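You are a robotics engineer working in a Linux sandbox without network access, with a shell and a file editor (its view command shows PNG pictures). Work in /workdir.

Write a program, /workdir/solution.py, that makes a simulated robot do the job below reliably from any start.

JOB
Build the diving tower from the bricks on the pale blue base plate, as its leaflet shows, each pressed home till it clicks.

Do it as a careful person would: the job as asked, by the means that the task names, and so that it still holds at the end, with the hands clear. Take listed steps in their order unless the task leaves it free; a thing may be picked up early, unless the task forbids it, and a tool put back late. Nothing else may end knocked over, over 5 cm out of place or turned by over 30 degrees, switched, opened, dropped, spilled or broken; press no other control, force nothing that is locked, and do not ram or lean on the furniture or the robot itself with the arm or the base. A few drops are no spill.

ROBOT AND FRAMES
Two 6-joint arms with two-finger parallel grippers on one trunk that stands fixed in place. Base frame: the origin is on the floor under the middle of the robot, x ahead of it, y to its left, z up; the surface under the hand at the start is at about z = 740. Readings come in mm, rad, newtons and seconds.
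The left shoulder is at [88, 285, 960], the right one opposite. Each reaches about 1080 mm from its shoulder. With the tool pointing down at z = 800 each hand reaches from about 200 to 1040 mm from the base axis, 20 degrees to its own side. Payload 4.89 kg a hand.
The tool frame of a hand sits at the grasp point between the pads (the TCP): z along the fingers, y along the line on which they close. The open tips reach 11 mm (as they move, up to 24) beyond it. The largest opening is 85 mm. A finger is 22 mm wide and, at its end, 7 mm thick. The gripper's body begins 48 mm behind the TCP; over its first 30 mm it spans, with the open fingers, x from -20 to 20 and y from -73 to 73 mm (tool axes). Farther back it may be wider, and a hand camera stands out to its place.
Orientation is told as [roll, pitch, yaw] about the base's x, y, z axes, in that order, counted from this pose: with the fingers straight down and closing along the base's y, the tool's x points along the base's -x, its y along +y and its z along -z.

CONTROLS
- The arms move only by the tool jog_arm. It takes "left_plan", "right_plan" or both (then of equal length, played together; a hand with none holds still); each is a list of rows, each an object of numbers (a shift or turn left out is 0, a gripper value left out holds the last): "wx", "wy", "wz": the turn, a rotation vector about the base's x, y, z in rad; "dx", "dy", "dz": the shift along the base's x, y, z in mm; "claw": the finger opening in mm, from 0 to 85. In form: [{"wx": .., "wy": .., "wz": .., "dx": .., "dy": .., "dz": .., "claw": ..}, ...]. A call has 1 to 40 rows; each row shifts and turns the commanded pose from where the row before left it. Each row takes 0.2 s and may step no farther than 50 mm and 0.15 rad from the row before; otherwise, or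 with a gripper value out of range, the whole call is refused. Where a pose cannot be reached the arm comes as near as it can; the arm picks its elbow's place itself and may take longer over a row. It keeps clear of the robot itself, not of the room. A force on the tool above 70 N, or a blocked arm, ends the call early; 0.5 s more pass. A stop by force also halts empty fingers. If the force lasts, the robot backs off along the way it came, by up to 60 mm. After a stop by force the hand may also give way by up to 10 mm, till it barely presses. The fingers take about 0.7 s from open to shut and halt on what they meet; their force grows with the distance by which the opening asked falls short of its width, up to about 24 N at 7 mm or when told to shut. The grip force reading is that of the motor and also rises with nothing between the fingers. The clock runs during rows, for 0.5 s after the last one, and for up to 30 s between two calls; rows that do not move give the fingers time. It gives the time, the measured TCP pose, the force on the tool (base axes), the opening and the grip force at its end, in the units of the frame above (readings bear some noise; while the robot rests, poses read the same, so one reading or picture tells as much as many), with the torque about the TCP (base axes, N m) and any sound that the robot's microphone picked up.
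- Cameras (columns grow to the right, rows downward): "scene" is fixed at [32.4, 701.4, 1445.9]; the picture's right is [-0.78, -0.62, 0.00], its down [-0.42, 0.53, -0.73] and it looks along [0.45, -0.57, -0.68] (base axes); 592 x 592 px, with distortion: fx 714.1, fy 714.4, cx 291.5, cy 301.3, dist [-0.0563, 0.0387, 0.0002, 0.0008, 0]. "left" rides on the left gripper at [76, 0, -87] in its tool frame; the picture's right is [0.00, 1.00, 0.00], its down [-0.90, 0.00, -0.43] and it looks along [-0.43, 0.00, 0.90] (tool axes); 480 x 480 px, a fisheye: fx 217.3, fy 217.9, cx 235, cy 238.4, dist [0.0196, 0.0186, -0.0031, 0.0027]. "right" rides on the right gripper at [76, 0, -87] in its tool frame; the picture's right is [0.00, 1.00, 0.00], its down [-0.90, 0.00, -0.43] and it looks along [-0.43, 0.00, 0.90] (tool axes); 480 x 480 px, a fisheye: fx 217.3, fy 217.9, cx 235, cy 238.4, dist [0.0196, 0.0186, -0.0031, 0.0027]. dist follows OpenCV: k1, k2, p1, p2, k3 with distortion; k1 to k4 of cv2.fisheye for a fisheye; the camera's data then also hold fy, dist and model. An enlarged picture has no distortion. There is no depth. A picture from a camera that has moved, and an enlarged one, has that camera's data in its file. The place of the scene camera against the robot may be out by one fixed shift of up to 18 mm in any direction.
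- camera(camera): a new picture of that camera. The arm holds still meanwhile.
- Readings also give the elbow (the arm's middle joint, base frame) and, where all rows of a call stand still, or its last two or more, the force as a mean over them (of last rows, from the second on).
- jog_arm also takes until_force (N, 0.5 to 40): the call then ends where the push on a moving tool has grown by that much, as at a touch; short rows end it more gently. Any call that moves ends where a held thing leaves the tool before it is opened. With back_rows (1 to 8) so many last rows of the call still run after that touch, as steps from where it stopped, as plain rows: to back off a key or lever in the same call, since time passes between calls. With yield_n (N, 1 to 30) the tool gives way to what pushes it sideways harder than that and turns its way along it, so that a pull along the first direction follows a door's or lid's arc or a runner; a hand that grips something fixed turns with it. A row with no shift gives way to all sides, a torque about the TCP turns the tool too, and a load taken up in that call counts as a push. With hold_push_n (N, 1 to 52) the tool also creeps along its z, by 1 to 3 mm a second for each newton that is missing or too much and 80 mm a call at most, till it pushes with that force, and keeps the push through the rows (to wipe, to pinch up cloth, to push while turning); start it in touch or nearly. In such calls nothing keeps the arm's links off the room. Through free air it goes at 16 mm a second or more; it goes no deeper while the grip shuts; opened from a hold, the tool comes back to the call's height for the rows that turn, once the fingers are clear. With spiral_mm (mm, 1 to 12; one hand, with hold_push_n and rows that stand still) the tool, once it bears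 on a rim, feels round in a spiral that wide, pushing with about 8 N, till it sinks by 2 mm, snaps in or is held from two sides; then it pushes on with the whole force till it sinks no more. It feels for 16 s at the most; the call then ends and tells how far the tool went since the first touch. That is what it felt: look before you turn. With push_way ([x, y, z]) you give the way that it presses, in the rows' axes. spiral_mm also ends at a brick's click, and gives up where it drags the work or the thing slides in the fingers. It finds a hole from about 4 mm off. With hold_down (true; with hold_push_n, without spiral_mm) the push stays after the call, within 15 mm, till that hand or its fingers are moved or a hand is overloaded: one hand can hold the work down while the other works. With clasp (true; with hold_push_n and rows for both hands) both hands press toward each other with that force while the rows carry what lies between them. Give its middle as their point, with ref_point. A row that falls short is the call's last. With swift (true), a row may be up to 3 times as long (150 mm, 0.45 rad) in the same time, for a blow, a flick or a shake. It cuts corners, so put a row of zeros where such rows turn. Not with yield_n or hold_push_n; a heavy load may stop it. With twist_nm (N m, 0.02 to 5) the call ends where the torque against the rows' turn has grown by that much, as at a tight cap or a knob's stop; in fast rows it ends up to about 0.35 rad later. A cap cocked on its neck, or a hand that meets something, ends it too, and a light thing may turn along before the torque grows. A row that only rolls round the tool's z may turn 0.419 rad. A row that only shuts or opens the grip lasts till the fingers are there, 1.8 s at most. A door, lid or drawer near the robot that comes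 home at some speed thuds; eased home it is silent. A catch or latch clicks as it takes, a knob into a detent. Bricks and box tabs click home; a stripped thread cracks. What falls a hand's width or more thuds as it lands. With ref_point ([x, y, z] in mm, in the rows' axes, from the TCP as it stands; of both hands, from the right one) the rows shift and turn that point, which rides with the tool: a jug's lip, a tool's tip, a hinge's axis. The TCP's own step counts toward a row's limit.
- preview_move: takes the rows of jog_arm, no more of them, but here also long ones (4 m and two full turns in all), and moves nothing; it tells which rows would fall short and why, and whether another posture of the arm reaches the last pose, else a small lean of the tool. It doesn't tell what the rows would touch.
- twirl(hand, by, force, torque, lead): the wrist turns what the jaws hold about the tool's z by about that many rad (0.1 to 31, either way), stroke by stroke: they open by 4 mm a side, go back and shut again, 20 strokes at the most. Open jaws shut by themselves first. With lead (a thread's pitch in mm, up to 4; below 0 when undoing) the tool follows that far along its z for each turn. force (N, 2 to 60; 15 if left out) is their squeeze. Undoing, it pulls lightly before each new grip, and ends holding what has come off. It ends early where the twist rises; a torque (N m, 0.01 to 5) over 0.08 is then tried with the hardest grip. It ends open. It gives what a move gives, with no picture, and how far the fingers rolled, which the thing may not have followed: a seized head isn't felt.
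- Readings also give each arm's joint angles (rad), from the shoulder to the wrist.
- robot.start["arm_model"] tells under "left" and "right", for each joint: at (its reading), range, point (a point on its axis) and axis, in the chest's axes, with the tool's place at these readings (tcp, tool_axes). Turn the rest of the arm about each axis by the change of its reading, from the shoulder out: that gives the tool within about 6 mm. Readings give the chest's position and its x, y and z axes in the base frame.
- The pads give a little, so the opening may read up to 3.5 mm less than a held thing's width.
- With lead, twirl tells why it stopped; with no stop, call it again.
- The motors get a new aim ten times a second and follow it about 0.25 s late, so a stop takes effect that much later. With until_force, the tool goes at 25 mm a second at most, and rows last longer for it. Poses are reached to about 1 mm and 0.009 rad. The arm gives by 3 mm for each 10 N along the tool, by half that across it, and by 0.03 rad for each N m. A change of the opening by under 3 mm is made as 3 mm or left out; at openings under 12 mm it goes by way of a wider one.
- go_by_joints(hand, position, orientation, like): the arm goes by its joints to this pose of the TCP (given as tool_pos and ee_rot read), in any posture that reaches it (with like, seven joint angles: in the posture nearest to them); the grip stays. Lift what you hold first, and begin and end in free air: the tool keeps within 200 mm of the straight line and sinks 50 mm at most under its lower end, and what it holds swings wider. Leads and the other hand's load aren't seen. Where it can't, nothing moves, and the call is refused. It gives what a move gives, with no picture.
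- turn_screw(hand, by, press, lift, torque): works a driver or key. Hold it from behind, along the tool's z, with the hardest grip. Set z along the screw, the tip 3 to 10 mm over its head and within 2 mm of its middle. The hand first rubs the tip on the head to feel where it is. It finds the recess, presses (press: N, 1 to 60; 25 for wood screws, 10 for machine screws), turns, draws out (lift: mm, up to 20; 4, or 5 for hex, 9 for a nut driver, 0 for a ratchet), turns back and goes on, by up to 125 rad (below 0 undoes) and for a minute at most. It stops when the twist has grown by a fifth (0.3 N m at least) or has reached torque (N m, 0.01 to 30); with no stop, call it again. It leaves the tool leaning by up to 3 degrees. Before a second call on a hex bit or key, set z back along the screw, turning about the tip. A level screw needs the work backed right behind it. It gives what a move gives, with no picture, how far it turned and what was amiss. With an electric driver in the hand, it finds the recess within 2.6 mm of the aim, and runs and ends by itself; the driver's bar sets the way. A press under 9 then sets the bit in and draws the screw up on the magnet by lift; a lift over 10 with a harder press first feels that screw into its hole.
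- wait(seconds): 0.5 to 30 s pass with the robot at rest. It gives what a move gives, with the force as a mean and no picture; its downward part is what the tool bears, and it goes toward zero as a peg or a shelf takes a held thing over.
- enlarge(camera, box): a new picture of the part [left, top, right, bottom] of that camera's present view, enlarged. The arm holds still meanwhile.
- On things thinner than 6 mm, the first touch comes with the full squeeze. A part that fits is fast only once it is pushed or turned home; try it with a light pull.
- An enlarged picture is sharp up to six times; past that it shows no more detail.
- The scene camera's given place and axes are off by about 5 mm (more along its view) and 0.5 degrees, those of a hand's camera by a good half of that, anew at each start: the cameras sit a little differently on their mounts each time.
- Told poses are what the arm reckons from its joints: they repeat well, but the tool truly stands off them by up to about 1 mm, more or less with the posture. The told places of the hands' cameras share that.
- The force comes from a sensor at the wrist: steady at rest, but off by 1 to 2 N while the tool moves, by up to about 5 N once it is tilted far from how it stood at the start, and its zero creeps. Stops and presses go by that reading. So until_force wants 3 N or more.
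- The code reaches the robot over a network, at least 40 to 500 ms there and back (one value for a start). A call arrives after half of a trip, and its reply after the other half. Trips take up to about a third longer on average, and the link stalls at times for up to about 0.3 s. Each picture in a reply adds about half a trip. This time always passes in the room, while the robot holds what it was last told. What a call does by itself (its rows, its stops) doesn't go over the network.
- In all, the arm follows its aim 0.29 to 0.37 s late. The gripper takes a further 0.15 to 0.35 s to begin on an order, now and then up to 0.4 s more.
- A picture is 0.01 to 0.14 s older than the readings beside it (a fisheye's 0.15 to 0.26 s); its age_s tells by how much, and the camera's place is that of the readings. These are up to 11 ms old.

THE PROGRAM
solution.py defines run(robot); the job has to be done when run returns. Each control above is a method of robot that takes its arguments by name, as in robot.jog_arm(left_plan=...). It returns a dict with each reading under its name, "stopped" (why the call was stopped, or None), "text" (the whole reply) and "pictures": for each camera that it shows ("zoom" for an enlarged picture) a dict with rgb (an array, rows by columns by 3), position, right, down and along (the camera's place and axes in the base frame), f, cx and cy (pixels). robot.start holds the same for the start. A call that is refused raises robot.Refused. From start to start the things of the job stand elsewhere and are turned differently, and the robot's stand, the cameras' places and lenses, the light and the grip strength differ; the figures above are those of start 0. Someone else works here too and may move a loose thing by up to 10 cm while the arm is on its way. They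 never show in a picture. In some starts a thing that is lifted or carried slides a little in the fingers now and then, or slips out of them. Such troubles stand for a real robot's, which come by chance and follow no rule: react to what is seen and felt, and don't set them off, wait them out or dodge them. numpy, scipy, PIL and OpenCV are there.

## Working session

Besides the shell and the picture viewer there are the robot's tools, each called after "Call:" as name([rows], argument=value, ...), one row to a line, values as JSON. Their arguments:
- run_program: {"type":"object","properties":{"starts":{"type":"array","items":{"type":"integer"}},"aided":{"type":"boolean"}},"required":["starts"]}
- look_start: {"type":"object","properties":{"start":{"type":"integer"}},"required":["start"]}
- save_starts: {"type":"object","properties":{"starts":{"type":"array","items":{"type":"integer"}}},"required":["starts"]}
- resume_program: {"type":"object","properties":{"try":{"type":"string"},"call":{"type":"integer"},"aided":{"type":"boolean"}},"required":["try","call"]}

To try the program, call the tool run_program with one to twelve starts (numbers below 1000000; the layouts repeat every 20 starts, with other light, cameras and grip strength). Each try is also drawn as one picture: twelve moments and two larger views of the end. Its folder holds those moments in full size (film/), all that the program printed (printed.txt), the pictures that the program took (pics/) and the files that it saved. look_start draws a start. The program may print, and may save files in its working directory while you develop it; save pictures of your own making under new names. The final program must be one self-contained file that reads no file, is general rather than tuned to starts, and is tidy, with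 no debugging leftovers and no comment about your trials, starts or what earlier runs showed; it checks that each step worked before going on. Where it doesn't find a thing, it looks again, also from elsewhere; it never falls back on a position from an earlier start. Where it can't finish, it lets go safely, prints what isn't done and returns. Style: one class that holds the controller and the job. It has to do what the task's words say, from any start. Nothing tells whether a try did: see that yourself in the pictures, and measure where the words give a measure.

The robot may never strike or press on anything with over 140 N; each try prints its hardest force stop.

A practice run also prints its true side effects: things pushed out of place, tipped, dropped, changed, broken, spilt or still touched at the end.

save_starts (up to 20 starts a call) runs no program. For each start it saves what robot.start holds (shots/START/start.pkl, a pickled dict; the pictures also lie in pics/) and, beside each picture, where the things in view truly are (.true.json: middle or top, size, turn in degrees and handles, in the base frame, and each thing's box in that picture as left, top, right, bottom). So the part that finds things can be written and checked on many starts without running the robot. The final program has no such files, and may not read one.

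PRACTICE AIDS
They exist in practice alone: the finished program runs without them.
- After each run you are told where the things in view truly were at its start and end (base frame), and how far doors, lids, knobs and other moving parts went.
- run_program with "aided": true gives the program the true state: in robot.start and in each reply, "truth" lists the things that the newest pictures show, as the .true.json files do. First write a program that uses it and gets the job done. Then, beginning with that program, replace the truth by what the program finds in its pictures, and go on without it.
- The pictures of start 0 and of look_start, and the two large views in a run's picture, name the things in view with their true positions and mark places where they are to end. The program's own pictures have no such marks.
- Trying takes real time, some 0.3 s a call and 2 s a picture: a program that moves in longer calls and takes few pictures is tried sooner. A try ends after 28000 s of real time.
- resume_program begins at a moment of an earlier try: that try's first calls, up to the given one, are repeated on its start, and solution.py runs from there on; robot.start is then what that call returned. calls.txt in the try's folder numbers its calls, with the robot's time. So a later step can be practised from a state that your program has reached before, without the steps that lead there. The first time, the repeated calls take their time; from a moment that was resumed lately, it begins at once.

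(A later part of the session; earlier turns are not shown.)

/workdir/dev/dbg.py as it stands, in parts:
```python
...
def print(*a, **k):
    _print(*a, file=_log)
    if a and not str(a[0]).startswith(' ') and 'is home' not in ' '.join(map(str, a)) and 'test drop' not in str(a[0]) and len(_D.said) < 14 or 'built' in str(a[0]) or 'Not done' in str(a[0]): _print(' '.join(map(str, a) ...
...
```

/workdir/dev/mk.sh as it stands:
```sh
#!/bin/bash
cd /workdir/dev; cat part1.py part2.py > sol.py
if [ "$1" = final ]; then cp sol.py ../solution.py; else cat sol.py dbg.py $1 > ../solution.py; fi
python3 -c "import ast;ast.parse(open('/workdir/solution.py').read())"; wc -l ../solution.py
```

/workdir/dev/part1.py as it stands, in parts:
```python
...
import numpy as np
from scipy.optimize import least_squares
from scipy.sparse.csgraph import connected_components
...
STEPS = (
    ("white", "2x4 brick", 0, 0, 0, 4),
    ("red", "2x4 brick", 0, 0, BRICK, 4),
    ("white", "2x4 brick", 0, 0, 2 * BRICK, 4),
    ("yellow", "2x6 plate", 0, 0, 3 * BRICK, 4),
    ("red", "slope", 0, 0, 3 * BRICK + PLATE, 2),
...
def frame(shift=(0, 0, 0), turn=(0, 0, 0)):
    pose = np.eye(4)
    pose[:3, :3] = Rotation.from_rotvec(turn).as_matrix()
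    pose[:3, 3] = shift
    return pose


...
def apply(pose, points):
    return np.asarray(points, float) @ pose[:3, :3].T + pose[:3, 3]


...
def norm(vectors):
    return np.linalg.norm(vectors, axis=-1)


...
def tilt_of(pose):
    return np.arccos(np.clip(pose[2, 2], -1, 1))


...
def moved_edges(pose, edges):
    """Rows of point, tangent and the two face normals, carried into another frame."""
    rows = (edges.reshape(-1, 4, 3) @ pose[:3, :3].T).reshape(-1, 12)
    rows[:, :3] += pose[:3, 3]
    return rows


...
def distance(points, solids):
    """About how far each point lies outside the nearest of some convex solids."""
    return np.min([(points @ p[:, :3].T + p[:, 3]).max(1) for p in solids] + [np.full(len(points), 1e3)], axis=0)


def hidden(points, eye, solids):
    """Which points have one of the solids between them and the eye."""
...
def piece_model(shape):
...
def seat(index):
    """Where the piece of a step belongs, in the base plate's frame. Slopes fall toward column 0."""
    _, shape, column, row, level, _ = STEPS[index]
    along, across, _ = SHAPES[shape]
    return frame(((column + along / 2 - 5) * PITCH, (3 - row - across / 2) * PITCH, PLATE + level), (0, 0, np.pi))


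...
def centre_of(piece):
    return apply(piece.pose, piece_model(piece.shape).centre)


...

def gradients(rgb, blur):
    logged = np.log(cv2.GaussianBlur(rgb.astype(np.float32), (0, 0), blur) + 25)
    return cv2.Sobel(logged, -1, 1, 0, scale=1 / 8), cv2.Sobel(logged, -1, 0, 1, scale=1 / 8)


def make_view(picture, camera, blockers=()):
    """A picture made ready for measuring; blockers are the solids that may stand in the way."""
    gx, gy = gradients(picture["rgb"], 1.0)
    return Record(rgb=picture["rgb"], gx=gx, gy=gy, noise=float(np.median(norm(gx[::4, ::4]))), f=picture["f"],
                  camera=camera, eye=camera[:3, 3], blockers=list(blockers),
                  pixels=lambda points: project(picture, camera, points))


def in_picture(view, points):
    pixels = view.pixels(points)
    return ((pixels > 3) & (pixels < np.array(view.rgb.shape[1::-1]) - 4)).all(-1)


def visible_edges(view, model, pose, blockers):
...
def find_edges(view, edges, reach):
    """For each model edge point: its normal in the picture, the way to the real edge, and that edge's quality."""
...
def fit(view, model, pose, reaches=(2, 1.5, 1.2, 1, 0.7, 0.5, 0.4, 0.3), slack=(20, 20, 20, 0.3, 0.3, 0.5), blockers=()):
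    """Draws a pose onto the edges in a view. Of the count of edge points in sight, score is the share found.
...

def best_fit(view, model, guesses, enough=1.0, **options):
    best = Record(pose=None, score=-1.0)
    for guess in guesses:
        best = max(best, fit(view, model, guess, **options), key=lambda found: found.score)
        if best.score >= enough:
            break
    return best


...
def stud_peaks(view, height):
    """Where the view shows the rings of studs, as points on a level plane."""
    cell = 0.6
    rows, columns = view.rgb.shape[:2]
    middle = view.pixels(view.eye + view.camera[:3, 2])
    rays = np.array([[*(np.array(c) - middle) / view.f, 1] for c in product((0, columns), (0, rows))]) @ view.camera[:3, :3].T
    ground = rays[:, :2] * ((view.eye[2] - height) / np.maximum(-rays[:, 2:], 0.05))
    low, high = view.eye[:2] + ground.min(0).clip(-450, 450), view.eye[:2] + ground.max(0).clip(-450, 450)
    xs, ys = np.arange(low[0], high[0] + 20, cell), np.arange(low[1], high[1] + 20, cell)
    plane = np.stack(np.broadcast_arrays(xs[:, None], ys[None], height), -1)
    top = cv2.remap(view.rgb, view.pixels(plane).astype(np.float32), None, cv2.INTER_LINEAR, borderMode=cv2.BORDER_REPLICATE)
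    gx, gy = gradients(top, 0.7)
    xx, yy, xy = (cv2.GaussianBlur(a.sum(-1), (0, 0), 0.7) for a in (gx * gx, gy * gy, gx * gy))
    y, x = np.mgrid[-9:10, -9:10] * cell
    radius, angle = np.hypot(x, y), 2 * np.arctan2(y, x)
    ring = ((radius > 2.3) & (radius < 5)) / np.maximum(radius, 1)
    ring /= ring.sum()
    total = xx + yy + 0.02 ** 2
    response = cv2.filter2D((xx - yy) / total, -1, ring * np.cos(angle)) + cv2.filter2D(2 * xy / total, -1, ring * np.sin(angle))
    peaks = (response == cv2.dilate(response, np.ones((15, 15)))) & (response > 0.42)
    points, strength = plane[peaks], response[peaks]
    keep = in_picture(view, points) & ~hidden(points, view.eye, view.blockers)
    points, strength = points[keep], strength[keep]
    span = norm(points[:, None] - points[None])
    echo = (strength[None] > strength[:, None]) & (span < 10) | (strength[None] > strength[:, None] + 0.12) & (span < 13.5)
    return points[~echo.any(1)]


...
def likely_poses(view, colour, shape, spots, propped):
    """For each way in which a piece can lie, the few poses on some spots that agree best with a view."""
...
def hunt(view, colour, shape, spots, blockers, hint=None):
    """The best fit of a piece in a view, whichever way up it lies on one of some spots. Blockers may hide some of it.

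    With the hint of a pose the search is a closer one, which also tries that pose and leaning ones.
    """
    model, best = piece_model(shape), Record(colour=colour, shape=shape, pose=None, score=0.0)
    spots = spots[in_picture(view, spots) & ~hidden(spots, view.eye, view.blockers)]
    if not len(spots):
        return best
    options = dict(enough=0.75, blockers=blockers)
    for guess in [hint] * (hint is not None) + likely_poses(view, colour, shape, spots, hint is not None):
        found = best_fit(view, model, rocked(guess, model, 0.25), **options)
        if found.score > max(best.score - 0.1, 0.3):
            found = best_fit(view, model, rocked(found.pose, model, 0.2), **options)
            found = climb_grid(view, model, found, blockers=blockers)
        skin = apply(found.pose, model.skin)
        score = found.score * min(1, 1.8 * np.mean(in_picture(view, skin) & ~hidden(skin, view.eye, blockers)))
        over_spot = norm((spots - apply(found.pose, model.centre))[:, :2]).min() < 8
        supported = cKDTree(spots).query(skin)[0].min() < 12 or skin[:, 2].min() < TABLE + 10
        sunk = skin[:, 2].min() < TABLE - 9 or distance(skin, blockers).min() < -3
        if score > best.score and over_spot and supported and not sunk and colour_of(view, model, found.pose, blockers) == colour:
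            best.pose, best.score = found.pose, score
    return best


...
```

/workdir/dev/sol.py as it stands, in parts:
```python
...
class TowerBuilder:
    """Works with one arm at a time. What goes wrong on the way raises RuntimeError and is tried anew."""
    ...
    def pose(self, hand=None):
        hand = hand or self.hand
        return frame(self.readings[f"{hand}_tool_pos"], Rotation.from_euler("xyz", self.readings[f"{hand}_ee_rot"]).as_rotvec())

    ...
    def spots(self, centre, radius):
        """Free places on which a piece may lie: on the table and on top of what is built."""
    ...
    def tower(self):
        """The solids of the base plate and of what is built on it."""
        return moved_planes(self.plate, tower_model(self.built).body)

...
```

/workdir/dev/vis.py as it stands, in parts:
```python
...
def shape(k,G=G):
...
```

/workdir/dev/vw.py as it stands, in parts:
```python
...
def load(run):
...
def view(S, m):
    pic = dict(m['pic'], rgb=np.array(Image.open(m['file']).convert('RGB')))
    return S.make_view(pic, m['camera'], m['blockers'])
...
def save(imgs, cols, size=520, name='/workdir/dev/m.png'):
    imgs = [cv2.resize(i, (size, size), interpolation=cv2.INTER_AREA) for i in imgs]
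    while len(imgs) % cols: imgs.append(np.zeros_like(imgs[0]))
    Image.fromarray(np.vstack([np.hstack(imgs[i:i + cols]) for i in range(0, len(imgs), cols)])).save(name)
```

```bash
cd /workdir/runs; cut -c1-170 020_start69/log.txt | grep -v "^ *\(jog\|look\)" | head -150
```

```text
 calibrate #1 (0.2s): left [-77.4  -1.1  88.3] 0.88
 search_plate #3 (0.9s): [717.8 174.3 747.5] h20.3 t0.3 0.75
 calibrate #3 (0.0s): left [-77.4  -1.1  88.3] 0.88
 hunt #5 (5.7s) yellow 2x6 plate spots 400 0.74 [589.4 168.1 748.2] up [-0.  0.  1.] z [0. 0. 1.]
 note #5 (0.0s): yellow 2x6 plate [589.4 168.  745. ] h85.7 t0.5 0.74
 note #6 (0.0s): yellow 2x6 plate [606.1 377.9 742.8] h114.6 t0.3 0.82
 note #8 (0.0s): green 2x2 brick [808.6 388.8 740.6] h94.1 t0.2 0.88
 note #9 (0.0s): red slope [884.  326.6 745. ] h35.3 t0.3 0.84
 calibrate #9 (0.0s): left [-77.4  -1.1  88.3] 0.88
 calibrate #11 (0.0s): left [-77.4  -1.1  88.3] 0.88
 note #13 (0.0s): white 2x4 brick [582.5 -85.2 745.6] h68.0 t9.2 0.88
 note #14 (0.0s): red 2x4 brick [609.5   2.8 746.8] h85.1 t0.3 0.79
 note #20 (0.0s): white 2x4 brick [876.8 109.3 746.7] h104.9 t0.6 0.88
 calibrate #24 (0.2s): right [-76.5  -0.5  87. ] 0.88
 note #26 (0.0s): red 2x4 brick [ 829.9 -353.9  739.9] h121.9 t0.4 0.89
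 note #27 (0.0s): green slope [ 580.  -201.   742.4] h11.2 t13.7 0.81
 note #30 (0.0s): orange 2x3 plate [ 902.  -173.   743.4] h84.1 t12.0 0.83
 survey #30 (22.1s): missing {} loose 10
 choose_end #30 (4.7s): [717.8 174.3 747.5] h20.3 t0.3
 plan #30 (0.1s): white 2x4 brick left grip [ 0.   0.  31.3] h0.0 t0.0 open 45.5 cost 3.7
 plan #30 (0.1s): white 2x4 brick left grip [ 0.   0.  31.3] h0.0 t0.0 open 45.5 cost 0.7
 measure #31 (0.1s): white 2x4 brick 0.89 [582.7 -86.9 745.7] h68.1 t9.3 moved 1.67
 measure #32 (0.0s): red 2x4 brick 0.86 [610.2   2.2 745.9] h85.2 t0.5 moved 1.54
 plan #32 (0.1s): white 2x4 brick left grip [ 0.   0.  31.3] h0.0 t0.0 open 45.5 cost 0.0
 measure #33 (0.0s): white 2x4 brick 0.88 [583.  -86.6 745.7] h68.1 t9.3 moved 0.40
 measure #34 (0.0s): white 2x4 brick 0.78 [583.  -86.4 780.8] h69.0 t9.3 moved 0.65
 track_held #34 (0.0s): [  0.5   0.1 -31.6] h0.5 t0.2
 measure #35 (0.0s): white 2x4 brick 0.71 [660.5 186.9 775.5] h20.1 t0.9 moved 4.09
 track_held #35 (0.0s): [ -0.2   0.1 -35.2] h0.2 t0.6
 track_tower #36 (0.2s): 0.67 [719.2 172.3 746.9] h20.3 t0.3 OFF -2.08 2.20 21.96 rot [ 0.1  0.8 -0.2] apart 3.08
 measure #37 (0.0s): white 2x4 brick 0.73 [663.5 186.4 761.6] h20.1 t0.3 moved 0.12
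 track_held #37 (0.0s): [ -0.3   0.1 -35.2] h0.2 t0.7
 track_tower #38 (0.1s): 0.65 [719.4 172.5 746.7] h20.3 t0.3 OFF 0.37 0.52 8.25 rot [ 0.   0.1 -0.2] apart 0.76
 measure #39 (0.0s): white 2x4 brick 0.72 [663.5 186.3 761.7] h20.1 t0.3 moved 0.04
 track_held #39 (0.0s): [ -0.3   0.1 -35.2] h0.2 t0.7
 track_tower #40 (0.1s): 0.65 [719.5 172.4 746.7] h20.3 t0.3 OFF 0.39 0.57 8.27 rot [-0.   0.1 -0.2] apart 0.83
 measure #41 (0.0s): white 2x4 brick 0.73 [662.9 185.5 761.4] h20.1 t0.3 moved 0.05
 track_held #41 (0.0s): [ -0.2   0.1 -35.3] h0.2 t0.6
 track_tower #42 (0.1s): 0.65 [719.4 172.4 746.6] h20.3 t0.3 OFF -0.46 -0.01 8.18 rot [-0.1  0.  -0.2] apart 0.53
  PRESS 0 -0.19 0.09 3.98 -0.06 0.05 -0.24 tip 12.0 sank 3.8 click True
 measure #43 (0.0s): white 2x4 brick 0.87 [661.5 185.8 753.9] h20.1 t0.4 moved 0.69
 track_tower #44 (0.1s): 0.74 [717.6 172.4 746.8] h20.2 t0.3 OFF -0.06 -0.01 0.43 rot [ 0.1 -0.  -0. ] apart 0.10
The white 2x4 brick is home.
 plan #44 (0.1s): red 2x4 brick left grip [ 0.   0.  31.3] h0.0 t0.0 open 45.5 cost 3.1
 measure #45 (0.0s): red 2x4 brick 0.87 [610.8   1.3 747.3] h85.1 t0.3 moved 1.88
 plan #45 (0.1s): red 2x4 brick left grip [ 0.   0.  31.3] h0.0 t0.0 open 45.5 cost 2.4
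 measure #46 (0.0s): red 2x4 brick 0.86 [610.7   1.3 747.1] h85.1 t0.4 moved 0.31
 measure #47 (0.0s): red 2x4 brick 0.81 [610.    2.  782.1] h85.1 t0.7 moved 0.89
 track_held #47 (0.0s): [  0.5   0.  -32.1] h0.0 t0.3
 measure #48 (0.0s): red 2x4 brick 0.76 [662.8 186.5 797.9] h20.3 t0.3 moved 0.11
 track_held #48 (0.0s): [  0.5  -0.  -32.1] h0.1 t0.5
 track_tower #49 (0.2s): 0.71 [717.9 172.3 746.8] h20.0 t0.3 OFF 0.91 0.48 25.25 rot [-0.3  0.1  0.3] apart 1.26
 measure #50 (0.0s): red 2x4 brick 0.76 [661.6 186.  781.1] h19.9 t0.4 moved 0.14
 track_held #50 (0.0s): [  0.4  -0.  -32.1] h0.1 t0.4
 track_tower #51 (0.1s): 0.67 [718.1 172.4 746.8] h20.1 t0.3 OFF -0.46 0.36 8.45 rot [-0.3  0.3 -0.2] apart 0.64
 measure #52 (0.0s): red 2x4 brick 0.75 [661.6 185.8 779.8] h20.0 t0.4 moved 0.09
 track_held #52 (0.0s): [  0.4  -0.  -32.1] h0.1 t0.4
 track_tower #53 (0.2s): 0.66 [718.1 172.2 746.5] h20.1 t0.3 OFF -0.48 0.33 7.43 rot [-0.2  0.3 -0.1] apart 0.62
 measure #54 (0.0s): red 2x4 brick 0.76 [662.4 185.  780.8] h19.9 t0.4 moved 0.13
 track_held #54 (0.0s): [  0.4  -0.1 -32. ] h0.1 t0.5
 track_tower #55 (0.1s): 0.67 [718.2 172.1 746.5] h20.1 t0.3 OFF -0.04 -0.59 8.41 rot [-0.3  0.2 -0.2] apart 0.73
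 measure #56 (0.0s): red 2x4 brick 0.75 [663.2 186.  779.7] h20.0 t0.3 moved 0.17
 track_held #56 (0.0s): [  0.4  -0.  -32.1] h0.1 t0.4
 track_tower #57 (0.1s): 0.66 [718.3 172.4 746.5] h20.1 t0.3 OFF 0.92 -0.02 7.29 rot [-0.2  0.2 -0.2] apart 1.05
 measure #58 (0.0s): red 2x4 brick 0.77 [661.5 185.9 780.9] h20.0 t0.4 moved 0.09
 track_held #58 (0.0s): [  0.4  -0.  -32.1] h0.1 t0.4
 track_tower #59 (0.1s): 0.66 [718.1 172.4 746.8] h20.1 t0.3 OFF -0.56 0.36 8.21 rot [-0.3  0.3 -0.2] apart 0.70
  PRESS 1 0.11 -0.01 3.31 -0.26 0.24 -0.16 tip 8.8 sank 3.6 click True
 measure #60 (0.0s): red 2x4 brick 0.86 [661.2 186.3 772.4] h20.0 t0.1 moved 0.74
 track_tower #61 (0.2s): 0.72 [716.7 172.7 746.6] h20.1 t0.3 OFF 0.45 -0.07 -0.10 rot [-0.3 -0.2 -0.1] apart 0.47
The red 2x4 brick is home.
 plan #61 (0.2s): white 2x4 brick left grip [ 0.   0.  25.9] h-90.0 t0.0 open 77.5 cost 14.5
 measure #62 (0.0s): white 2x4 brick 0.90 [877.  107.8 747.1] h105.0 t0.5 moved 1.71
 plan #62 (0.1s): white 2x4 brick left grip [ 0.   0.  25.9] h-90.0 t0.0 open 77.5 cost 14.6
 measure #63 (0.0s): white 2x4 brick 0.86 [877.4 107.5 747.3] h105.1 t0.7 moved 0.55
 measure #64 (0.0s): white 2x4 brick 0.72 [876.6 107.3 782.3] h105.2 t0.4 moved 1.27
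 track_held #64 (0.0s): [ -0.6  -0.  -25.9] h89.9 t1.2
 DROP 2 white 2x4 brick tilt 0.5 near True
Trying anew: the white 2x4 brick test drop.
 calibrate #64 (0.0s): left [-77.4  -1.1  88.3] 0.88
 measure_tower #65 (0.3s): True 0.74 [716.4 173.5 747. ] h20.0 t0.4
  TRUTH [('white four bri', [662.0, 187.0, 764.0], -160.0, 0), ('red four brick', [662.0, 187.0, 783.0], 20.0, 0), ('white four bri', [641.0, 129.0, 770.0], 42.0, 90), ('
 calibrate #65 (0.0s): left [-77.4  -1.1  88.3] 0.88
 hunt #71 (10.1s) white 2x4 brick spots 9829 0.65 [520.2 255.9 753.7] up [-0.1  1.   0.1] z [-1.  -0.   0.1]
 hunt #72 (5.2s) white 2x4 brick spots 400 0.58 [518.6 233.1 773.2] up [ 1.  -0.2 -0.1] z [ 1.   0.  -0.1]
 hunt #72 (10.8s) white 2x4 brick spots 9616 0.48 [715.9 240.  773.6] up [ 0.9 -0.4  0. ] z [ 0.3 -0.9  0. ]
 hunt #73 (4.7s) white 2x4 brick spots 428 0.52 [717.5 240.6 771.8] up [ 0.9 -0.4  0. ] z [ 0.3 -0.9  0. ]
 hunt #74 (11.4s) white 2x4 brick spots 9751 0.45 [575.    7.2 781. ] up [-0.4  0.9  0.1] z [1.  0.  0.1]
 hunt #75 (3.7s) white 2x4 brick spots 400 0.49 [599.2  35.8 760.5] up [-0.3  1.  -0.1] z [-1.  -0.  -0.1]
 hunt #75 (8.7s) white 2x4 brick spots 9297 0.58 [539.4 225.2 752.7] up [ 0.1  1.  -0.1] z [ 1.   0.  -0.1]
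 hunt #76 (3.6s) white 2x4 brick spots 400 0.46 [516.8 245.7 758.7] up [ 0.1  1.  -0.1] z [ 1.   0.  -0.1]
 hunt #77 (8.1s) white 2x4 brick spots 9523 0.56 [598.4 274.1 781. ] up [ 1.   0.3 -0.1] z [-1.  -0.  -0.1]
 hunt #78 (3.4s) white 2x4 brick spots 400 0.66 [598.5 273.7 779.2] up [ 1.   0.2 -0.1] z [-1.  -0.  -0.1]
 note #78 (0.0s): white 2x4 brick [608.1 273.9 779.8] h-12.1 t93.3 0.66
 search_near #78 (70.1s): done
 survey #78 (0.0s): missing {} loose 8
 plan #78 (0.2s): white 2x4 brick left grip [12.5  0.  23.9] h0.0 t56.3 open 45.5 cost 122.4
 hunt #79 (3.2s) white 2x4 brick spots 256 0.50 [610.6 252.6 779. ] up [ 0.9 -0.  -0.5] z [-0.9 -0.  -0.5]
Trying anew: the white 2x4 brick isn't where it was last seen.
 calibrate #79 (0.0s): left [-77.4  -1.1  88.3] 0.88
 measure_tower #80 (0.2s): True 0.74 [716.2 172.8 747.6] h20.1 t0.4
  TRUTH [('white four bri', [662.0, 187.0, 764.0], -160.0, 0), ('red four brick', [662.0, 187.0, 783.0], 20.0, 0), ('white four bri', [641.0, 129.0, 770.0], 42.0, 90), ('
 calibrate #80 (0.0s): left [-77.4  -1.1  88.3] 0.88
 hunt #88 (8.1s) white 2x4 brick spots 9502 0.64 [514.6 302.7 778.9] up [ 1.  -0.2  0. ] z [1. 0. 0.]
 hunt #89 (3.4s) white 2x4 brick spots 400 0.67 [514.8 297.7 764.1] up [ 1. -0.  0.] z [1. 0. 0.]
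 note #89 (0.0s): white 2x4 brick [505.2 297.7 763.9] h-179.0 t88.6 0.67
 search_near #89 (13.2s): done
 survey #89 (0.0s): missing {} loose 8
 plan #89 (0.2s): white 2x4 brick left grip [15.9  0.  26.8] h180.0 t36.7 open 45.5 cost 122.5
 hunt #90 (4.6s) white 2x4 brick spots 256 0.76 [493.1 283.  773.4] up [-0.9  0.   0.5] z [ 0.9 -0.   0.5]
 examine #90 (4.6s): done
 plan #90 (0.3s): white 2x4 brick left grip [-3.4  0.  26.8] h0.0 t36.5 open 45.5 cost 109.4
Trying anew: the white 2x4 brick wasn't caught by the fingers.
 calibrate #90 (0.0s): left [-77.4  -1.1  88.3] 0.88
 measure_tower #91 (0.2s): True 0.74 [716.4 173.8 747.6] h20.1 t0.4
  TRUTH [('yellow six bui', [607.0, 377.0, 745.0], 114.0, 0), ('yellow six bui', [591.0, 168.0, 751.0], -94.0, 0)] lost at [493.1 283.  773.4]
 calibrate #91 (0.0s): left [-77.4  -1.1  88.3] 0.88
 hunt #97 (8.5s) white 2x4 brick spots 9443 0.65 [416.8 193.2 776.9] up [0.9 0.4 0. ] z [1. 0. 0.]
 hunt #98 (3.3s) white 2x4 brick spots 400 0.71 [416.7 196.5 769.6] up [1.  0.2 0.1] z [1.  0.  0.1]
 note #98 (0.0s): white 2x4 brick [407.2 196.4 769.1] h170.2 t87.1 0.71
 search_near #98 (12.1s): done
 survey #98 (0.0s): missing {} loose 8
 plan #98 (0.2s): white 2x4 brick left grip [ 5.1  0.  26.3] h180.0 t42.4 open 45.5 cost 116.4
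 hunt #99 (3.5s) white 2x4 brick spots 256 0.82 [413.7 182.  767.4] up [0.  0.8 0.6] z [ 0.8 -0.   0.6]
 examine #99 (3.6s): done
 plan #99 (0.2s): white 2x4 brick left grip [ 0.   0.  31.3] h180.0 t0.0 open 45.5 cost 2.9
 measure #100 (1.4s): white 2x4 brick 0.24 NONE [405.8 182.  762. ] h90.7 t55.1
Trying anew: the white 2x4 brick isn't where it was last seen.
 calibrate #100 (0.0s): left [-77.4  -1.1  88.3] 0.88
 measure_tower #101 (0.2s): True 0.74 [716.7 173.3 747.4] h20.1 t0.4
  TRUTH [] lost at [413.7 182.  767.4]
 calibrate #101 (0.0s): left [-77.4  -1.1  88.3] 0.88
 hunt #109 (9.1s) white 2x4 brick spots 10000 0.68 [356.1 137.4 762.7] up [-0.  1.  0.] z [1. 0. 0.]
 hunt #110 (3.3s) white 2x4 brick spots 400 0.67 [358.3 138.2 770.4] up [-0.1  1.   0.1] z [1.  0.  0.1]
 note #110 (0.0s): white 2x4 brick [348.8 138.  769.2] h84.2 t83.2 0.67
 search_near #110 (13.7s): done
 survey #110 (0.0s): missing {} loose 8
 plan #110 (0.1s): white 2x4 brick left grip [ 0.   7.6 23.2] h-90.0 t38.4 open 77.5 cost 116.8
 hunt #111 (3.5s) white 2x4 brick spots 256 0.45 [334.1 132.3 778.9] up [ 1.  -0.2 -0. ] z [-0.1  1.  -0. ]
Trying anew: the white 2x4 brick isn't where it was last seen.
 calibrate #111 (0.0s): left [-77.4  -1.1  88.3] 0.88
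 measure_tower #112 (0.2s): True 0.75 [716.3 173.4 747.2] h20.1 t0.4
  TRUTH [] lost at [358.3 138.2 770.4]
 calibrate #112 (0.0s): left [-77.4  -1.1  88.3] 0.88
 hunt #119 (10.0s) white 2x4 brick spots 10000 0.58 [320.3 149.3 766.8] up [ 0.   1.  -0.1] z [-1.  -0.  -0.1]
 hunt #120 (3.7s) white 2x4 brick spots 400 0.58 [317.8 149.8 771.6] up [0.1 1.  0.1] z [ 1.  -0.   0.1]
 hunt #120 (8.8s) white 2x4 brick spots 9547 0.57 [322.5 104.1 761.8] up [ 0.1  1.  -0.1] z [-1.  -0.  -0.1]
 hunt #121 (3.7s) white 2x4 brick spots 400 0.57 [321.8 103.5 767. ] up [ 0.2  1.  -0.1] z [-1.  -0.  -0.1]
 hunt #122 (10.1s) white 2x4 brick spots 10000 0.60 [320.2 149.8 766.3] up [-0.   1.  -0.1] z [-1.  -0.  -0.1]
 hunt #123 (3.9s) white 2x4 brick spots 400 0.65 [319.6 161.2 780. ] up [ 1.  -0.  -0.1] z [-1.  -0.  -0.1]
```

```bash
cd /workdir/dev; cat > t20.py <<'E'
import vw, sol as S, numpy as np
V=vw.load('020_start69')
vw.save([vw.view(S,V[k]).rgb for k in (65,66,71,78,90,99)],3,480)
E
python3 t20.py
```

```text
(no output)
```

View /workdir/dev/m.png

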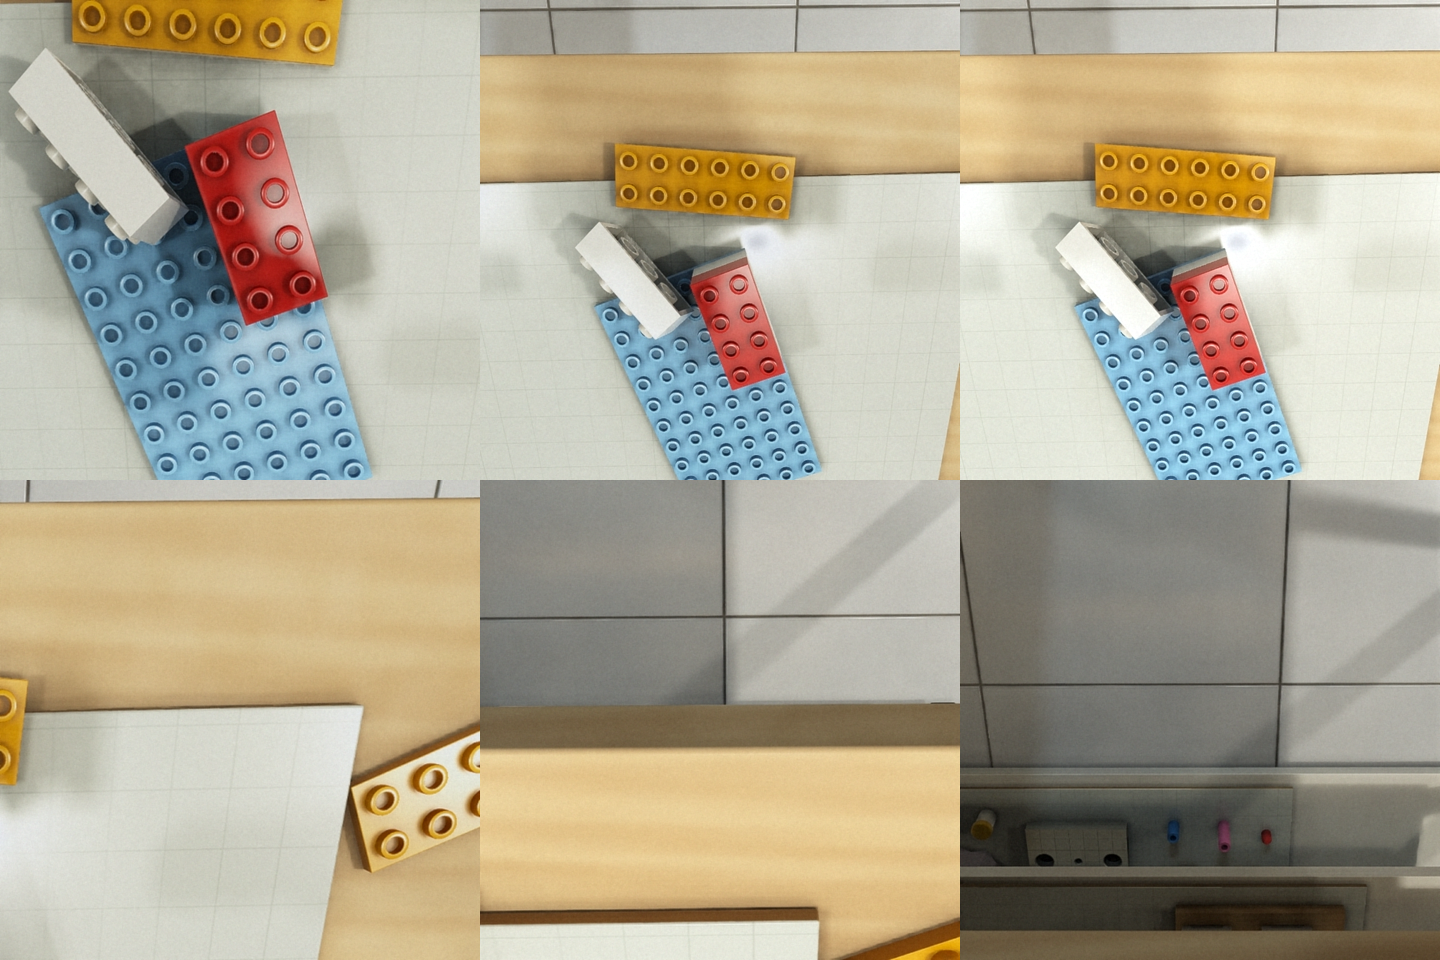

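```bash
cd /workdir/dev; cat > t21.py <<'E'
import glob,re,pickle,numpy as np, vw, sol as S
from types import SimpleNamespace as R
data=[]
for d in sorted(glob.glob('/workdir/runs/01[6789]_*')+glob.glob('/workdir/runs/020_*')):
    run=d.split('/')[-1]
    try: V=vw.load(run); L=open(d+'/log.txt').read()
    except Exception as e: continue
    for m in re.finditer(r' hunt #(\d+) \S+ (\w+) (slope|\S+ \w+) spots (\d+) (\S+) \[(.*?)\]',L):
        k=int(m[1]); c=np.array(m[6].split(),float)
        if k+1 not in V or 'file' not in V[k]: continue
        for p in V[k+1]['loose']:
            if (p['colour'],p['shape'])==(m[2],m[3]) and S.norm(S.centre_of(R(**p))-c)<0.3:
                tr=[x for x in (V[k]['truth'] or []) if 'two-by' in x['name'] and x['name'].startswith(m[2])]
                dist=min([S.norm(np.array(x['centre'])-c) for x in tr]+[99])
                t=[x for x in tr if S.norm(np.array(x['centre'])-c)==dist]
                data.append(dict(run=run,k=k,colour=m[2],shape=m[3],pose=p['pose'],score=float(m[5]),dist=dist,truth=t[0] if t else None,view=V[k]))
pickle.dump(data,open('fits.pkl','wb'))
print(len(data), sum(x['dist']<10 for x in data))
for x in data:
    if x['dist']>7: print(x['run'],x['k'],x['colour'],x['shape'],x['score'],round(x['dist']),round(np.degrees(S.tilt_of(x['pose']))), x['truth'] and (x['truth']['name'][:30],x['truth']['tilt']))
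E
python3 t21.py | cut -c1-130 | head -90
```

```text
127 115
016_start37 378 red 2x4 brick 0.6 41 104 ('red two-by-four brick', 0)
018_start38 9 red 2x4 brick 0.83 99 86 None
018_start38 37 white 2x4 brick 0.6 99 90 None
019_start62 152 green 2x2 brick 0.65 24 104 ('green two-by-two brick', 0)
019_start62 158 green 2x2 brick 0.68 22 104 ('green two-by-two brick', 0)
019_start65 117 yellow 2x6 plate 0.66 41 91 ('yellow two-by-six building pla', 169)
020_start69 99 white 2x4 brick 0.82 99 55 None
020_start70 383 yellow 2x6 plate 0.66 99 48 None
020_start70 459 yellow 2x6 plate 0.65 99 48 None
020_start70 577 yellow 2x6 plate 0.63 99 48 None
020_start70 818 yellow 2x6 plate 0.6 99 48 None
020_start70 918 yellow 2x6 plate 0.69 99 48 None
```

```bash
cd /workdir/dev; cat > t21.py <<'E'
import glob,re,pickle,sys,numpy as np, vw, sol as S
from types import SimpleNamespace as R
from multiprocessing import Pool
import cv2; cv2.setNumThreads(1)
def stub(m):
    b=S.TowerBuilder.__new__(S.TowerBuilder); b.plate,b.built,b.loose=m['plate'],m['built'],[R(**p) for p in m['loose']]; return b
def job(x):
    m=x['view']; b=stub(m); v=vw.view(S,m)
    sp=b.spots(x['c'],12)
    if not len(sp): return None
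    r=S.hunt(v,x['colour'],x['shape'],sp,b.tower(),S.frame(x['c']-(0,0,9)))
    if r.pose is None: return None
    c=S.centre_of(r)
    tr=[t for t in (m['truth'] or []) if 'two-by' in t['name'] and t['name'].startswith(x['colour'])]
    dist=min([S.norm(np.array(t['centre'])-c) for t in tr]+[99])
    t=[t for t in tr if S.norm(np.array(t['centre'])-c)==dist]
    return dict(x,pose=r.pose,score=r.score,dist=dist,truth=t[0] if t else None)
if __name__=='__main__':
    data=[]
    for d in sorted(glob.glob('/workdir/runs/01[6789]_*')+glob.glob('/workdir/runs/020_*')):
        run=d.split('/')[-1]
        try: V=vw.load(run); L=open(d+'/log.txt').read()
        except Exception as e: continue
        seen=[]
        for m in re.finditer(r' hunt #(\d+) \S+ (\w+) (slope|\S+ \w+) spots (\d+) (\S+) \[(.*?)\]',L):
            k=int(m[1]); c=np.array(m[6].split(),float)
            if int(m[4])>700 or float(m[5])<0.52 or k not in V or 'file' not in V[k]: continue
            if sum(S.norm(c-o)<8 for o in seen)>=2: continue
            seen.append(c)
            data.append(dict(run=run,k=k,colour=m[2],shape=m[3],c=c,logged=float(m[5]),view=V[k]))
    print(len(data),flush=True)
    with Pool(2) as p: out=[x for x in p.map(job,data,chunksize=4) if x]
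    pickle.dump(out,open('fits.pkl','wb')); print(len(out), sum(x['dist']<8 for x in out))
E
OMP_NUM_THREADS=1 OPENBLAS_NUM_THREADS=1 timeout 570 python3 t21.py
```

```text
290multiprocessing.pool.RemoteTraceback: 
"""
Traceback (most recent call last):
  File "/workdir/dev/t21.py", line 9, in job
    sp=b.spots(x['c'],12)
  File "/workdir/dev/sol.py", line 1007, in spots
    studs = apply(self.plate, tower_model(self.built).studs)
                              ~~~~~~~~~~~^^^^^^^^^^^^
  File "/workdir/dev/sol.py", line 201, in tower_model
    parts = [(np.eye(4), piece_model("base plate"))] + [(seat(i), piece_model(STEPS[i][1])) for i in built]
                                                                                                     ^^^^^
TypeError: 'int' object is not iterable
"""

The above exception was the direct cause of the following exception:

Traceback (most recent call last):
  File "/workdir/dev/t21.py", line 32, in <module>
    with Pool(2) as p: out=[x for x in p.map(job,data,chunksize=4) if x]
                                       ~~~~~^^^^^^^^^^^^^^^^^^^^^^
TypeError: 'int' object is not iterable
```

```bash
cd /workdir/dev; sed -i "s/b.plate,b.built,b.loose=m\['plate'\],m\['built'\],/b.plate,b.built,b.loose=m['plate'],frozenset(range(m['built'])) if isinstance(m['built'],int) else m['built'],/" t21.py; time OMP_NUM_THREADS=1 OPENBLAS_NUM_THREADS=1 timeout 575 python3 t21.py
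```

```text
290
real	9m35.014s
user	0m0.881s
sys	0m0.130s
```

```bash
cd /workdir/dev; pkill -f t21.py; time OMP_NUM_THREADS=1 OPENBLAS_NUM_THREADS=1 python3 t21.py
```

```text
290
Still running in the background as job /tmp/bash_jobs.1000/2e1512456688 (pid 6630).
```

```bash
cd /workdir/dev; cat /tmp/bash_jobs.1000/2e1512456688/stdout; cat > t22.py <<'E'
import pickle,numpy as np, vw, sol as S, cv2
from t21 import stub
D=pickle.load(open('fits.pkl','rb'))
rows=[]
for x in D:
    m=x['view']; b=stub(m); v=vw.view(S,m); model=S.piece_model(x['shape']); pose=x['pose']
    seen=S.visible_edges(v,model,pose,b.tower()); e=S.moved_edges(pose,seen)
    scale=v.f/((S.apply(pose,model.centre)-v.eye)@v.camera[:3,2]); spread=max(0.3*scale,1)
    px,nrm,way,q=S.find_edges(v,e,1.5*spread)
    a=q*np.exp(-0.5*(way/max(0.3*scale,0.8))**2)
    nb=len(model.edges)-0
    # step contrast
    L=np.log(cv2.GaussianBlur(v.rgb.astype(np.float32),(0,0),1.0)+25)
    off=max(2.5,0.9*scale)
    s=[cv2.remap(L,(px+(way[:,None]+k*off)*nrm).astype(np.float32)[None],None,cv2.INTER_LINEAR)[0] for k in(-1,1)]
    con=S.norm(s[0]-s[1])
    # pixel length of each edge sample
    ln=S.norm(v.pixels(e[:,:3]+0.1*e[:,3:6])-px)*10/scale
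    body=(abs(seen[:,6:9]-seen[:,9:12]).sum(1)>0.1)&(abs(S.distance(seen[:,:3],model.body))<0.1)
    x.update(a=a,con=con,seen=seen,body=body,scale=scale,ln=ln,nrm=nrm,px=px)
pickle.dump(D,open('fits2.pkl','wb'))
E
python3 t22.py; cat > t23.py <<'E'
import pickle,numpy as np, sol as S
D=[x for x in pickle.load(open('fits2.pkl','rb')) if x['score']>0.5]
def shape_ok(x):
    t=x['truth']; 
    if t is None or x['dist']>8: return False
    n=t['name']; s=x['shape']
    return {'2x4 brick':'four' in n,'2x6 plate':'six' in n,'2x3 plate':'three' in n,'slope':'slop' in n,'2x2 brick':'two-by-two' in n and 'slop' not in n}[s]
for x in D:
    x['ok']=shape_ok(x) and abs(np.degrees(S.tilt_of(x['pose']))-x['truth']['tilt'])<15
    x['near']=x['dist']<15
def groups(x):
    t=abs(x['seen'][:,3:6]).argmax(1); return np.where(x['body'],t,3)
F={}
F['score']=lambda x:x['score']
def bal(x,a=None):
    a=x['a'] if a is None else a; g=groups(x); w=np.array([min(1,(g==k).sum()/15) for k in range(4)]); m=np.array([a[g==k].mean() if (g==k).any() else 0 for k in range(4)]); return (w*m).sum()/w.sum()
F['bal']=bal
for c in (0.05,0.1):
    F[f'con{c}']=lambda x,c=c:(x['a']*x['con']**2/(x['con']**2+c**2)).mean()
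    F[f'balcon{c}']=lambda x,c=c:bal(x,x['a']*x['con']**2/(x['con']**2+c**2))
def cross(x):
    n=x['nrm']; M=(n.T*x['a'])@n; N=n.T@n
    from scipy.linalg import eigh
    return eigh(M,N)[0][0]
F['cross']=cross
def crossc(x,c=0.05):
    n=x['nrm']; a=x['a']*x['con']**2/(x['con']**2+c**2); M=(n.T*a)@n; N=n.T@n
    from scipy.linalg import eigh
    return eigh(M,N)[0][0]
F['crossc']=crossc
F['count']=lambda x:x['a'].sum()
T=[x for x in D if x['ok']]; TT=[x for x in T if x['truth']['tilt']>35]; Fa=[x for x in D if not x['near']]; W=[x for x in D if x['near'] and not x['ok']]
print(len(T),len(TT),len(Fa),len(W))
np.set_printoptions(precision=2,suppress=True)
for k,f in F.items():
    print(f'{k:11}','true',np.percentile([f(x) for x in T],[0,3,10,50]),'tumb',np.percentile([f(x) for x in TT],[0,3,10,50]),'false',np.percentile([f(x) for x in Fa],[50,90,97,100]),'wrong',np.percentile([f(x) for x in W],[50,90,100]))
E
python3 t23.py
```

```text
290
290 160
132 93 93 35
score       true [0.53 0.59 0.72 0.82] tumb [0.53 0.56 0.69 0.84] false [0.6  0.71 0.77 0.82] wrong [0.7  0.85 0.9 ]
bal         true [0.53 0.61 0.68 0.8 ] tumb [0.53 0.61 0.7  0.83] false [0.56 0.66 0.72 0.78] wrong [0.67 0.85 0.91]
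con0.05     true [0.52 0.58 0.7  0.81] tumb [0.52 0.56 0.66 0.83] false [0.55 0.66 0.72 0.8 ] wrong [0.66 0.84 0.9 ]
balcon0.05  true [0.52 0.6  0.67 0.8 ] tumb [0.52 0.6  0.68 0.81] false [0.51 0.64 0.67 0.78] wrong [0.64 0.83 0.9 ]
con0.1      true [0.5  0.56 0.65 0.79] tumb [0.5  0.54 0.63 0.81] false [0.51 0.64 0.7  0.8 ] wrong [0.63 0.81 0.88]
balcon0.1   true [0.51 0.58 0.64 0.77] tumb [0.51 0.58 0.64 0.79] false [0.48 0.62 0.65 0.78] wrong [0.61 0.8  0.88]
cross       true [0.49 0.54 0.68 0.79] tumb [0.49 0.54 0.66 0.81] false [0.44 0.56 0.63 0.66] wrong [0.6  0.82 0.87]
crossc      true [0.49 0.52 0.67 0.77] tumb [0.49 0.52 0.64 0.79] false [0.39 0.52 0.57 0.61] wrong [0.58 0.81 0.86]
count       true [ 97.5  139.91 177.22 312.23] tumb [ 97.5  123.95 164.08 303.07] false [100.37 145.54 159.12 247.22] wrong [139.37 204.33 210.58]
```

```bash
cd /workdir/dev; python3 - <<'E'
import re
s=open('part1.py').read()
s=s.replace('''def gradients(rgb, blur):
    logged = np.log(cv2.GaussianBlur(rgb.astype(np.float32), (0, 0), blur) + 25)
    return''','''def log_colours(rgb, blur):
    return np.log(cv2.GaussianBlur(rgb.astype(np.float32), (0, 0), blur) + 25)


def gradients(rgb, blur):
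    logged = log_colours(rgb, blur)
    return''')
s=s.replace('''def best_fit(view, model, guesses,''','''def likeness(view, model, pose, blockers):
    """A stricter score than that of a fit: thin lines count little, and the edges of every direction must agree."""
    edges = moved_edges(pose, visible_edges(view, model, pose, blockers))
    if len(edges) < 30:
        return 0.0
    scale = view.f / norm(apply(pose, model.centre) - view.eye)
    pixels, normal, way, quality = find_edges(view, edges, 1.5 * max(0.3 * scale, 1.0))
    beside = pixels[:, None] + (way[:, None] + np.array([-1, 1]) * max(2.5, 0.9 * scale))[..., None] * normal[:, None]
    step = norm(np.diff(cv2.remap(view.logged, np.float32(beside), None, cv2.INTER_LINEAR), axis=1)[:, 0])
    agreement = quality * np.exp(-0.5 * (way / max(0.3 * scale, 0.8)) ** 2) * step ** 2 / (step ** 2 + 0.05 ** 2)
    return float(eigvalsh((normal.T * agreement) @ normal, normal.T @ normal + np.eye(2))[0])


def best_fit(view, model, guesses,''')
s=s.replace("from scipy.optimize import least_squares","from scipy.linalg import eigvalsh\nfrom scipy.optimize import least_squares")
s=s.replace('''    return Record(rgb=picture["rgb"], gx=gx, gy=gy, noise=float(np.median(norm(gx[::4, ::4]))), f=picture["f"],
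                  camera=camera, eye=camera[:3, 3], blockers=list(blockers),''','''    return Record(rgb=picture["rgb"], logged=logged, gx=gx, gy=gy, noise=float(np.median(norm(gx[::4, ::4]))),
                  f=picture["f"], camera=camera, eye=camera[:3, 3], blockers=list(blockers),''')
s=s.replace('''def gradients(rgb, blur):
    logged = log_colours(rgb, blur)
''','''def gradients(logged):
''')
s=s.replace('''    gx, gy = gradients(picture["rgb"], 1.0)''','''    logged = log_colours(picture["rgb"], 1.0)
    gx, gy = gradients(logged)''')
s=s.replace("gradients(top, 0.7)","gradients(log_colours(top, 0.7))")
s=s.replace("score = found.score * min(1, 1.8 * np.mean(in_picture(view, skin) & ~hidden(skin, view.eye, blockers)))",
"in_sight = np.mean(in_picture(view, skin) & ~hidden(skin, view.eye, blockers))\n        score = likeness(view, model, found.pose, blockers) * min(1, 1.8 * in_sight)")
open('part1.py','w').write(s)
E
./mk.sh x_drop.py; cat > t24.py <<'E'
import vw, sol as S, numpy as np, time
from t21 import stub
V=vw.load('020_start69'); m=V[71]; b=stub(m); v=vw.view(S,m)
print([ (t['name'],t['centre'],t['yaw'],t['tilt']) for t in m['truth'] if 'white' in t['name']])
model=S.piece_model('2x4 brick')
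r=S.hunt(v,'white','2x4 brick',b.spots(np.array([641,129,770]),15),b.tower(),S.frame((641,129,760))); print(r.score,S.centre_of(r),r.pose[2])
sp=b.spots(np.array([662,186,770]),125)
for p in S.likely_poses(v,'white','2x4 brick',sp,False):
    f=S.fit(v,model,p,blockers=b.tower()); print(S.apply(p,model.centre).round(),p[2,:3].round(1),round(f.score,2),round(S.likeness(v,model,f.pose,b.tower()),2))
t=time.time(); r=S.hunt(v,'white','2x4 brick',sp,b.tower()); print(r.score,S.centre_of(r),r.pose[2],time.time()-t)
E
python3 t24.py
```

```text
1740 ../solution.py
[('white two-by-four brick', [662.0, 187.0, 764.0], -160.0, 0), ('white two-by-four brick', [641.0, 129.0, 770.0], 42.0, 90)]
0.5887612048017143 [638.46702377 131.7785094  771.10934483] [ 2.65956279e-01  9.63982549e-01 -2.21425763e-03  7.71130602e+02]
[714. 241. 754.] [0. 0. 1.] 0.12 0.02
[747. 254. 754.] [0. 0. 1.] 0.12 0.01
[740. 251. 754.] [0. 0. 1.] 0.11 0.01
[712. 241. 754.] [0. 0. 1.] 0.12 0.02
[732. 248. 758.] [ 0.  0. -1.] 0.16 0.01
[734. 248. 758.] [ 0.  0. -1.] 0.15 0.02
[712. 241. 758.] [ 0.  0. -1.] 0.23 0.03
[714. 241. 758.] [ 0.  0. -1.] 0.22 0.01
[730. 241. 760.] [0. 1. 0.] 0.19 0.01
[732. 246. 760.] [0. 1. 0.] 0.21 0.02
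[572. 271. 760.] [0. 1. 0.] 0.39 0.03
[594. 281. 760.] [0. 1. 0.] 0.4 0.1
[742. 246. 776.] [1. 0. 0.] 0.16 0.01
[717. 218. 789.] [1. 0. 0.] 0.32 0.3
[724. 244. 776.] [1. 0. 0.] 0.31 0.02
[597. 246. 776.] [1. 0. 0.] 0.26 0.1
0.08832808993825826 [714.37287762 236.20218855 774.89809218] [ 8.55770336e-01 -5.13693970e-01 -6.14462146e-02  7.75487976e+02] 10.21382474899292
```

```bash
cd /workdir/dev; cat > t25.py <<'E'
import glob,re,pickle,sys,numpy as np, vw, sol as S
from t21 import stub
def kind(n):
    c=n.split()[0]
    return c,('slope' if 'slop' in n else '2x4 brick' if 'four' in n else '2x6 plate' if 'six' in n else '2x3 plate' if 'three' in n else '2x2 brick')
data=[]
for d in sorted(glob.glob('/workdir/runs/01[56789]_*')+glob.glob('/workdir/runs/020_*')):
    run=d.split('/')[-1]
    try: V=vw.load(run); L=open(d+'/log.txt').read()
    except Exception as e: continue
    seen=[]
    for m in re.finditer(r' hunt #(\d+) \S+ (\w+) (slope|\S+ \w+) spots (\d+) (\S+)(.*)',L):
        k=int(m[1])
        if int(m[4])<3000 or k not in V or 'file' not in V[k] or not V[k]['truth']: continue
        M=V[k]; b=stub(M); p=M['pic']
        if p['f']>1500: continue
        cam=M['camera']; ray=cam[:3,:3]@np.array([(240-p['cx'])/p['f'],(240-p['cy'])/p['f'],1])
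        v=vw.view(S,M); H=v.rgb.shape[0]/2; ray=cam[:3,:3]@np.array([(H-p['cx'])/p['f'],(H-p['cy'])/p['f'],1])
        c=cam[:3,3]+ray*(755-cam[2,3])/ray[2]
        for t in M['truth']:
            if 'two-by' not in t['name'] or kind(t['name'])!=(m[2],m[3]): continue
            tc=np.array(t['centre'])
            if abs(tc-c)[:2].max()>105 or not S.in_picture(v,tc[None])[0]: continue
            if any(S.norm(S.centre_of(o)-tc)<15 for o in b.loose): continue
            if any(S.norm(S.apply(b.plate@S.seat(i),S.piece_model(S.STEPS[i][1]).centre)-tc)<6 for i in b.built): continue
            if sum(S.norm(tc-o)<8 for o in seen)>=2: continue
            seen.append(tc)
            data.append(dict(run=run,k=k,colour=m[2],shape=m[3],c=c,view=M,truth=t,logged=m[5]+m[6][:22]))
pickle.dump(data,open('wide.pkl','wb')); print(len(data))
from collections import Counter; print(Counter((x['colour'],x['shape']) for x in data))
E
python3 t25.py
```

```text
93
Counter({('red', '2x4 brick'): 19, ('green', '2x2 brick'): 18, ('white', '2x4 brick'): 17, ('green', 'slope'): 15, ('yellow', '2x6 plate'): 13, ('red', 'slope'): 8, ('orange', '2x3 plate'): 3})
```

```bash
cd /workdir/dev; cat > t26.py <<'E'
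import pickle,sys,time,numpy as np, vw, sol as S, cv2
from t21 import stub
from multiprocessing import Pool
cv2.setNumThreads(1)
D=pickle.load(open('wide.pkl','rb'))
def job(x):
    m=x['view']; b=stub(m); v=vw.view(S,m); t=time.process_time()
    r=S.hunt(v,x['colour'],x['shape'],b.spots(x['c'],125),b.tower())
    d=99 if r.pose is None else S.norm((S.centre_of(r)-x['truth']['centre'])[:2])
    return r.score,d,time.process_time()-t
if __name__=='__main__':
    with Pool(2) as p: out=p.map(job,D,chunksize=2)
    for x,(s,d,t) in zip(D,out):
        if d>15 or s<0.3: print(x['run'],x['k'],x['colour'],x['shape'],x['truth']['tilt'],x['truth']['centre'][2],round(s,2),round(d),'| was',x['logged'][:4])
    o=np.array(out); print((o[:,1]<=15).sum(),len(o),np.percentile(o[o[:,1]<=15,0],[0,10,50]).round(2),o[:,2].mean())
E
time OMP_NUM_THREADS=1 OPENBLAS_NUM_THREADS=1 timeout 575 python3 t26.py
```

```text
015_start52 93 white 2x4 brick 90 762.0 0.1 64 | was 0.29
016_start37 145 yellow 2x6 plate 180 5.0 0.17 137 | was 0.20
016_start37 244 yellow 2x6 plate 180 5.0 0.14 138 | was 0.00
016_start53 97 white 2x4 brick 90 762.0 0.16 56 | was 0.55
016_start53 199 green 2x2 brick 90 762.0 0.3 5 | was 0.00
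017_start38 205 green slope 0 768.0 0.45 58 | was 0.49
017_start38 208 green slope 0 768.0 0.44 56 | was 0.44
017_start54 74 white 2x4 brick 90 762.0 0.18 4 | was 0.62
017_start56 188 green slope 90 762.0 0.45 81 | was 0.55
017_start56 201 green slope 90 762.0 0.39 72 | was 0.64
018_start57 196 green 2x2 brick 90 762.0 0.2 5 | was 0.71
018_start58 62 white 2x4 brick 90 756.0 0.2 91 | was 0.67
018_start58 332 green slope 68 765.0 0.47 49 | was 0.55
018_start59 70 red 2x4 brick 90 762.0 0.64 110 | was 0.68
018_start59 72 red 2x4 brick 90 762.0 0.52 111 | was 0.56
018_start59 167 orange 2x3 plate 60 769.0 0.3 6 | was 0.35
018_start59 168 orange 2x3 plate 60 769.0 0.29 4 | was 0.00
018_start60 212 green slope 90 762.0 0.54 150 | was 0.62
019_start64 150 green 2x2 brick 59 774.0 0.26 4 | was 0.39
019_start64 160 green 2x2 brick 59 774.0 0.26 4 | was 0.48
020_start69 71 white 2x4 brick 90 770.0 0.09 136 | was 0.65
020_start69 74 white 2x4 brick 90 770.0 0.15 174 | was 0.45
020_start70 116 yellow 2x6 plate 48 768.0 0.0 99 | was 0.00
020_start70 117 yellow 2x6 plate 48 768.0 0.0 99 | was 0.59
76 93 [0.18 0.4  0.62] 4.056423462688173
real	3m12.653s
user	6m17.569s
sys	0m1.182s
```

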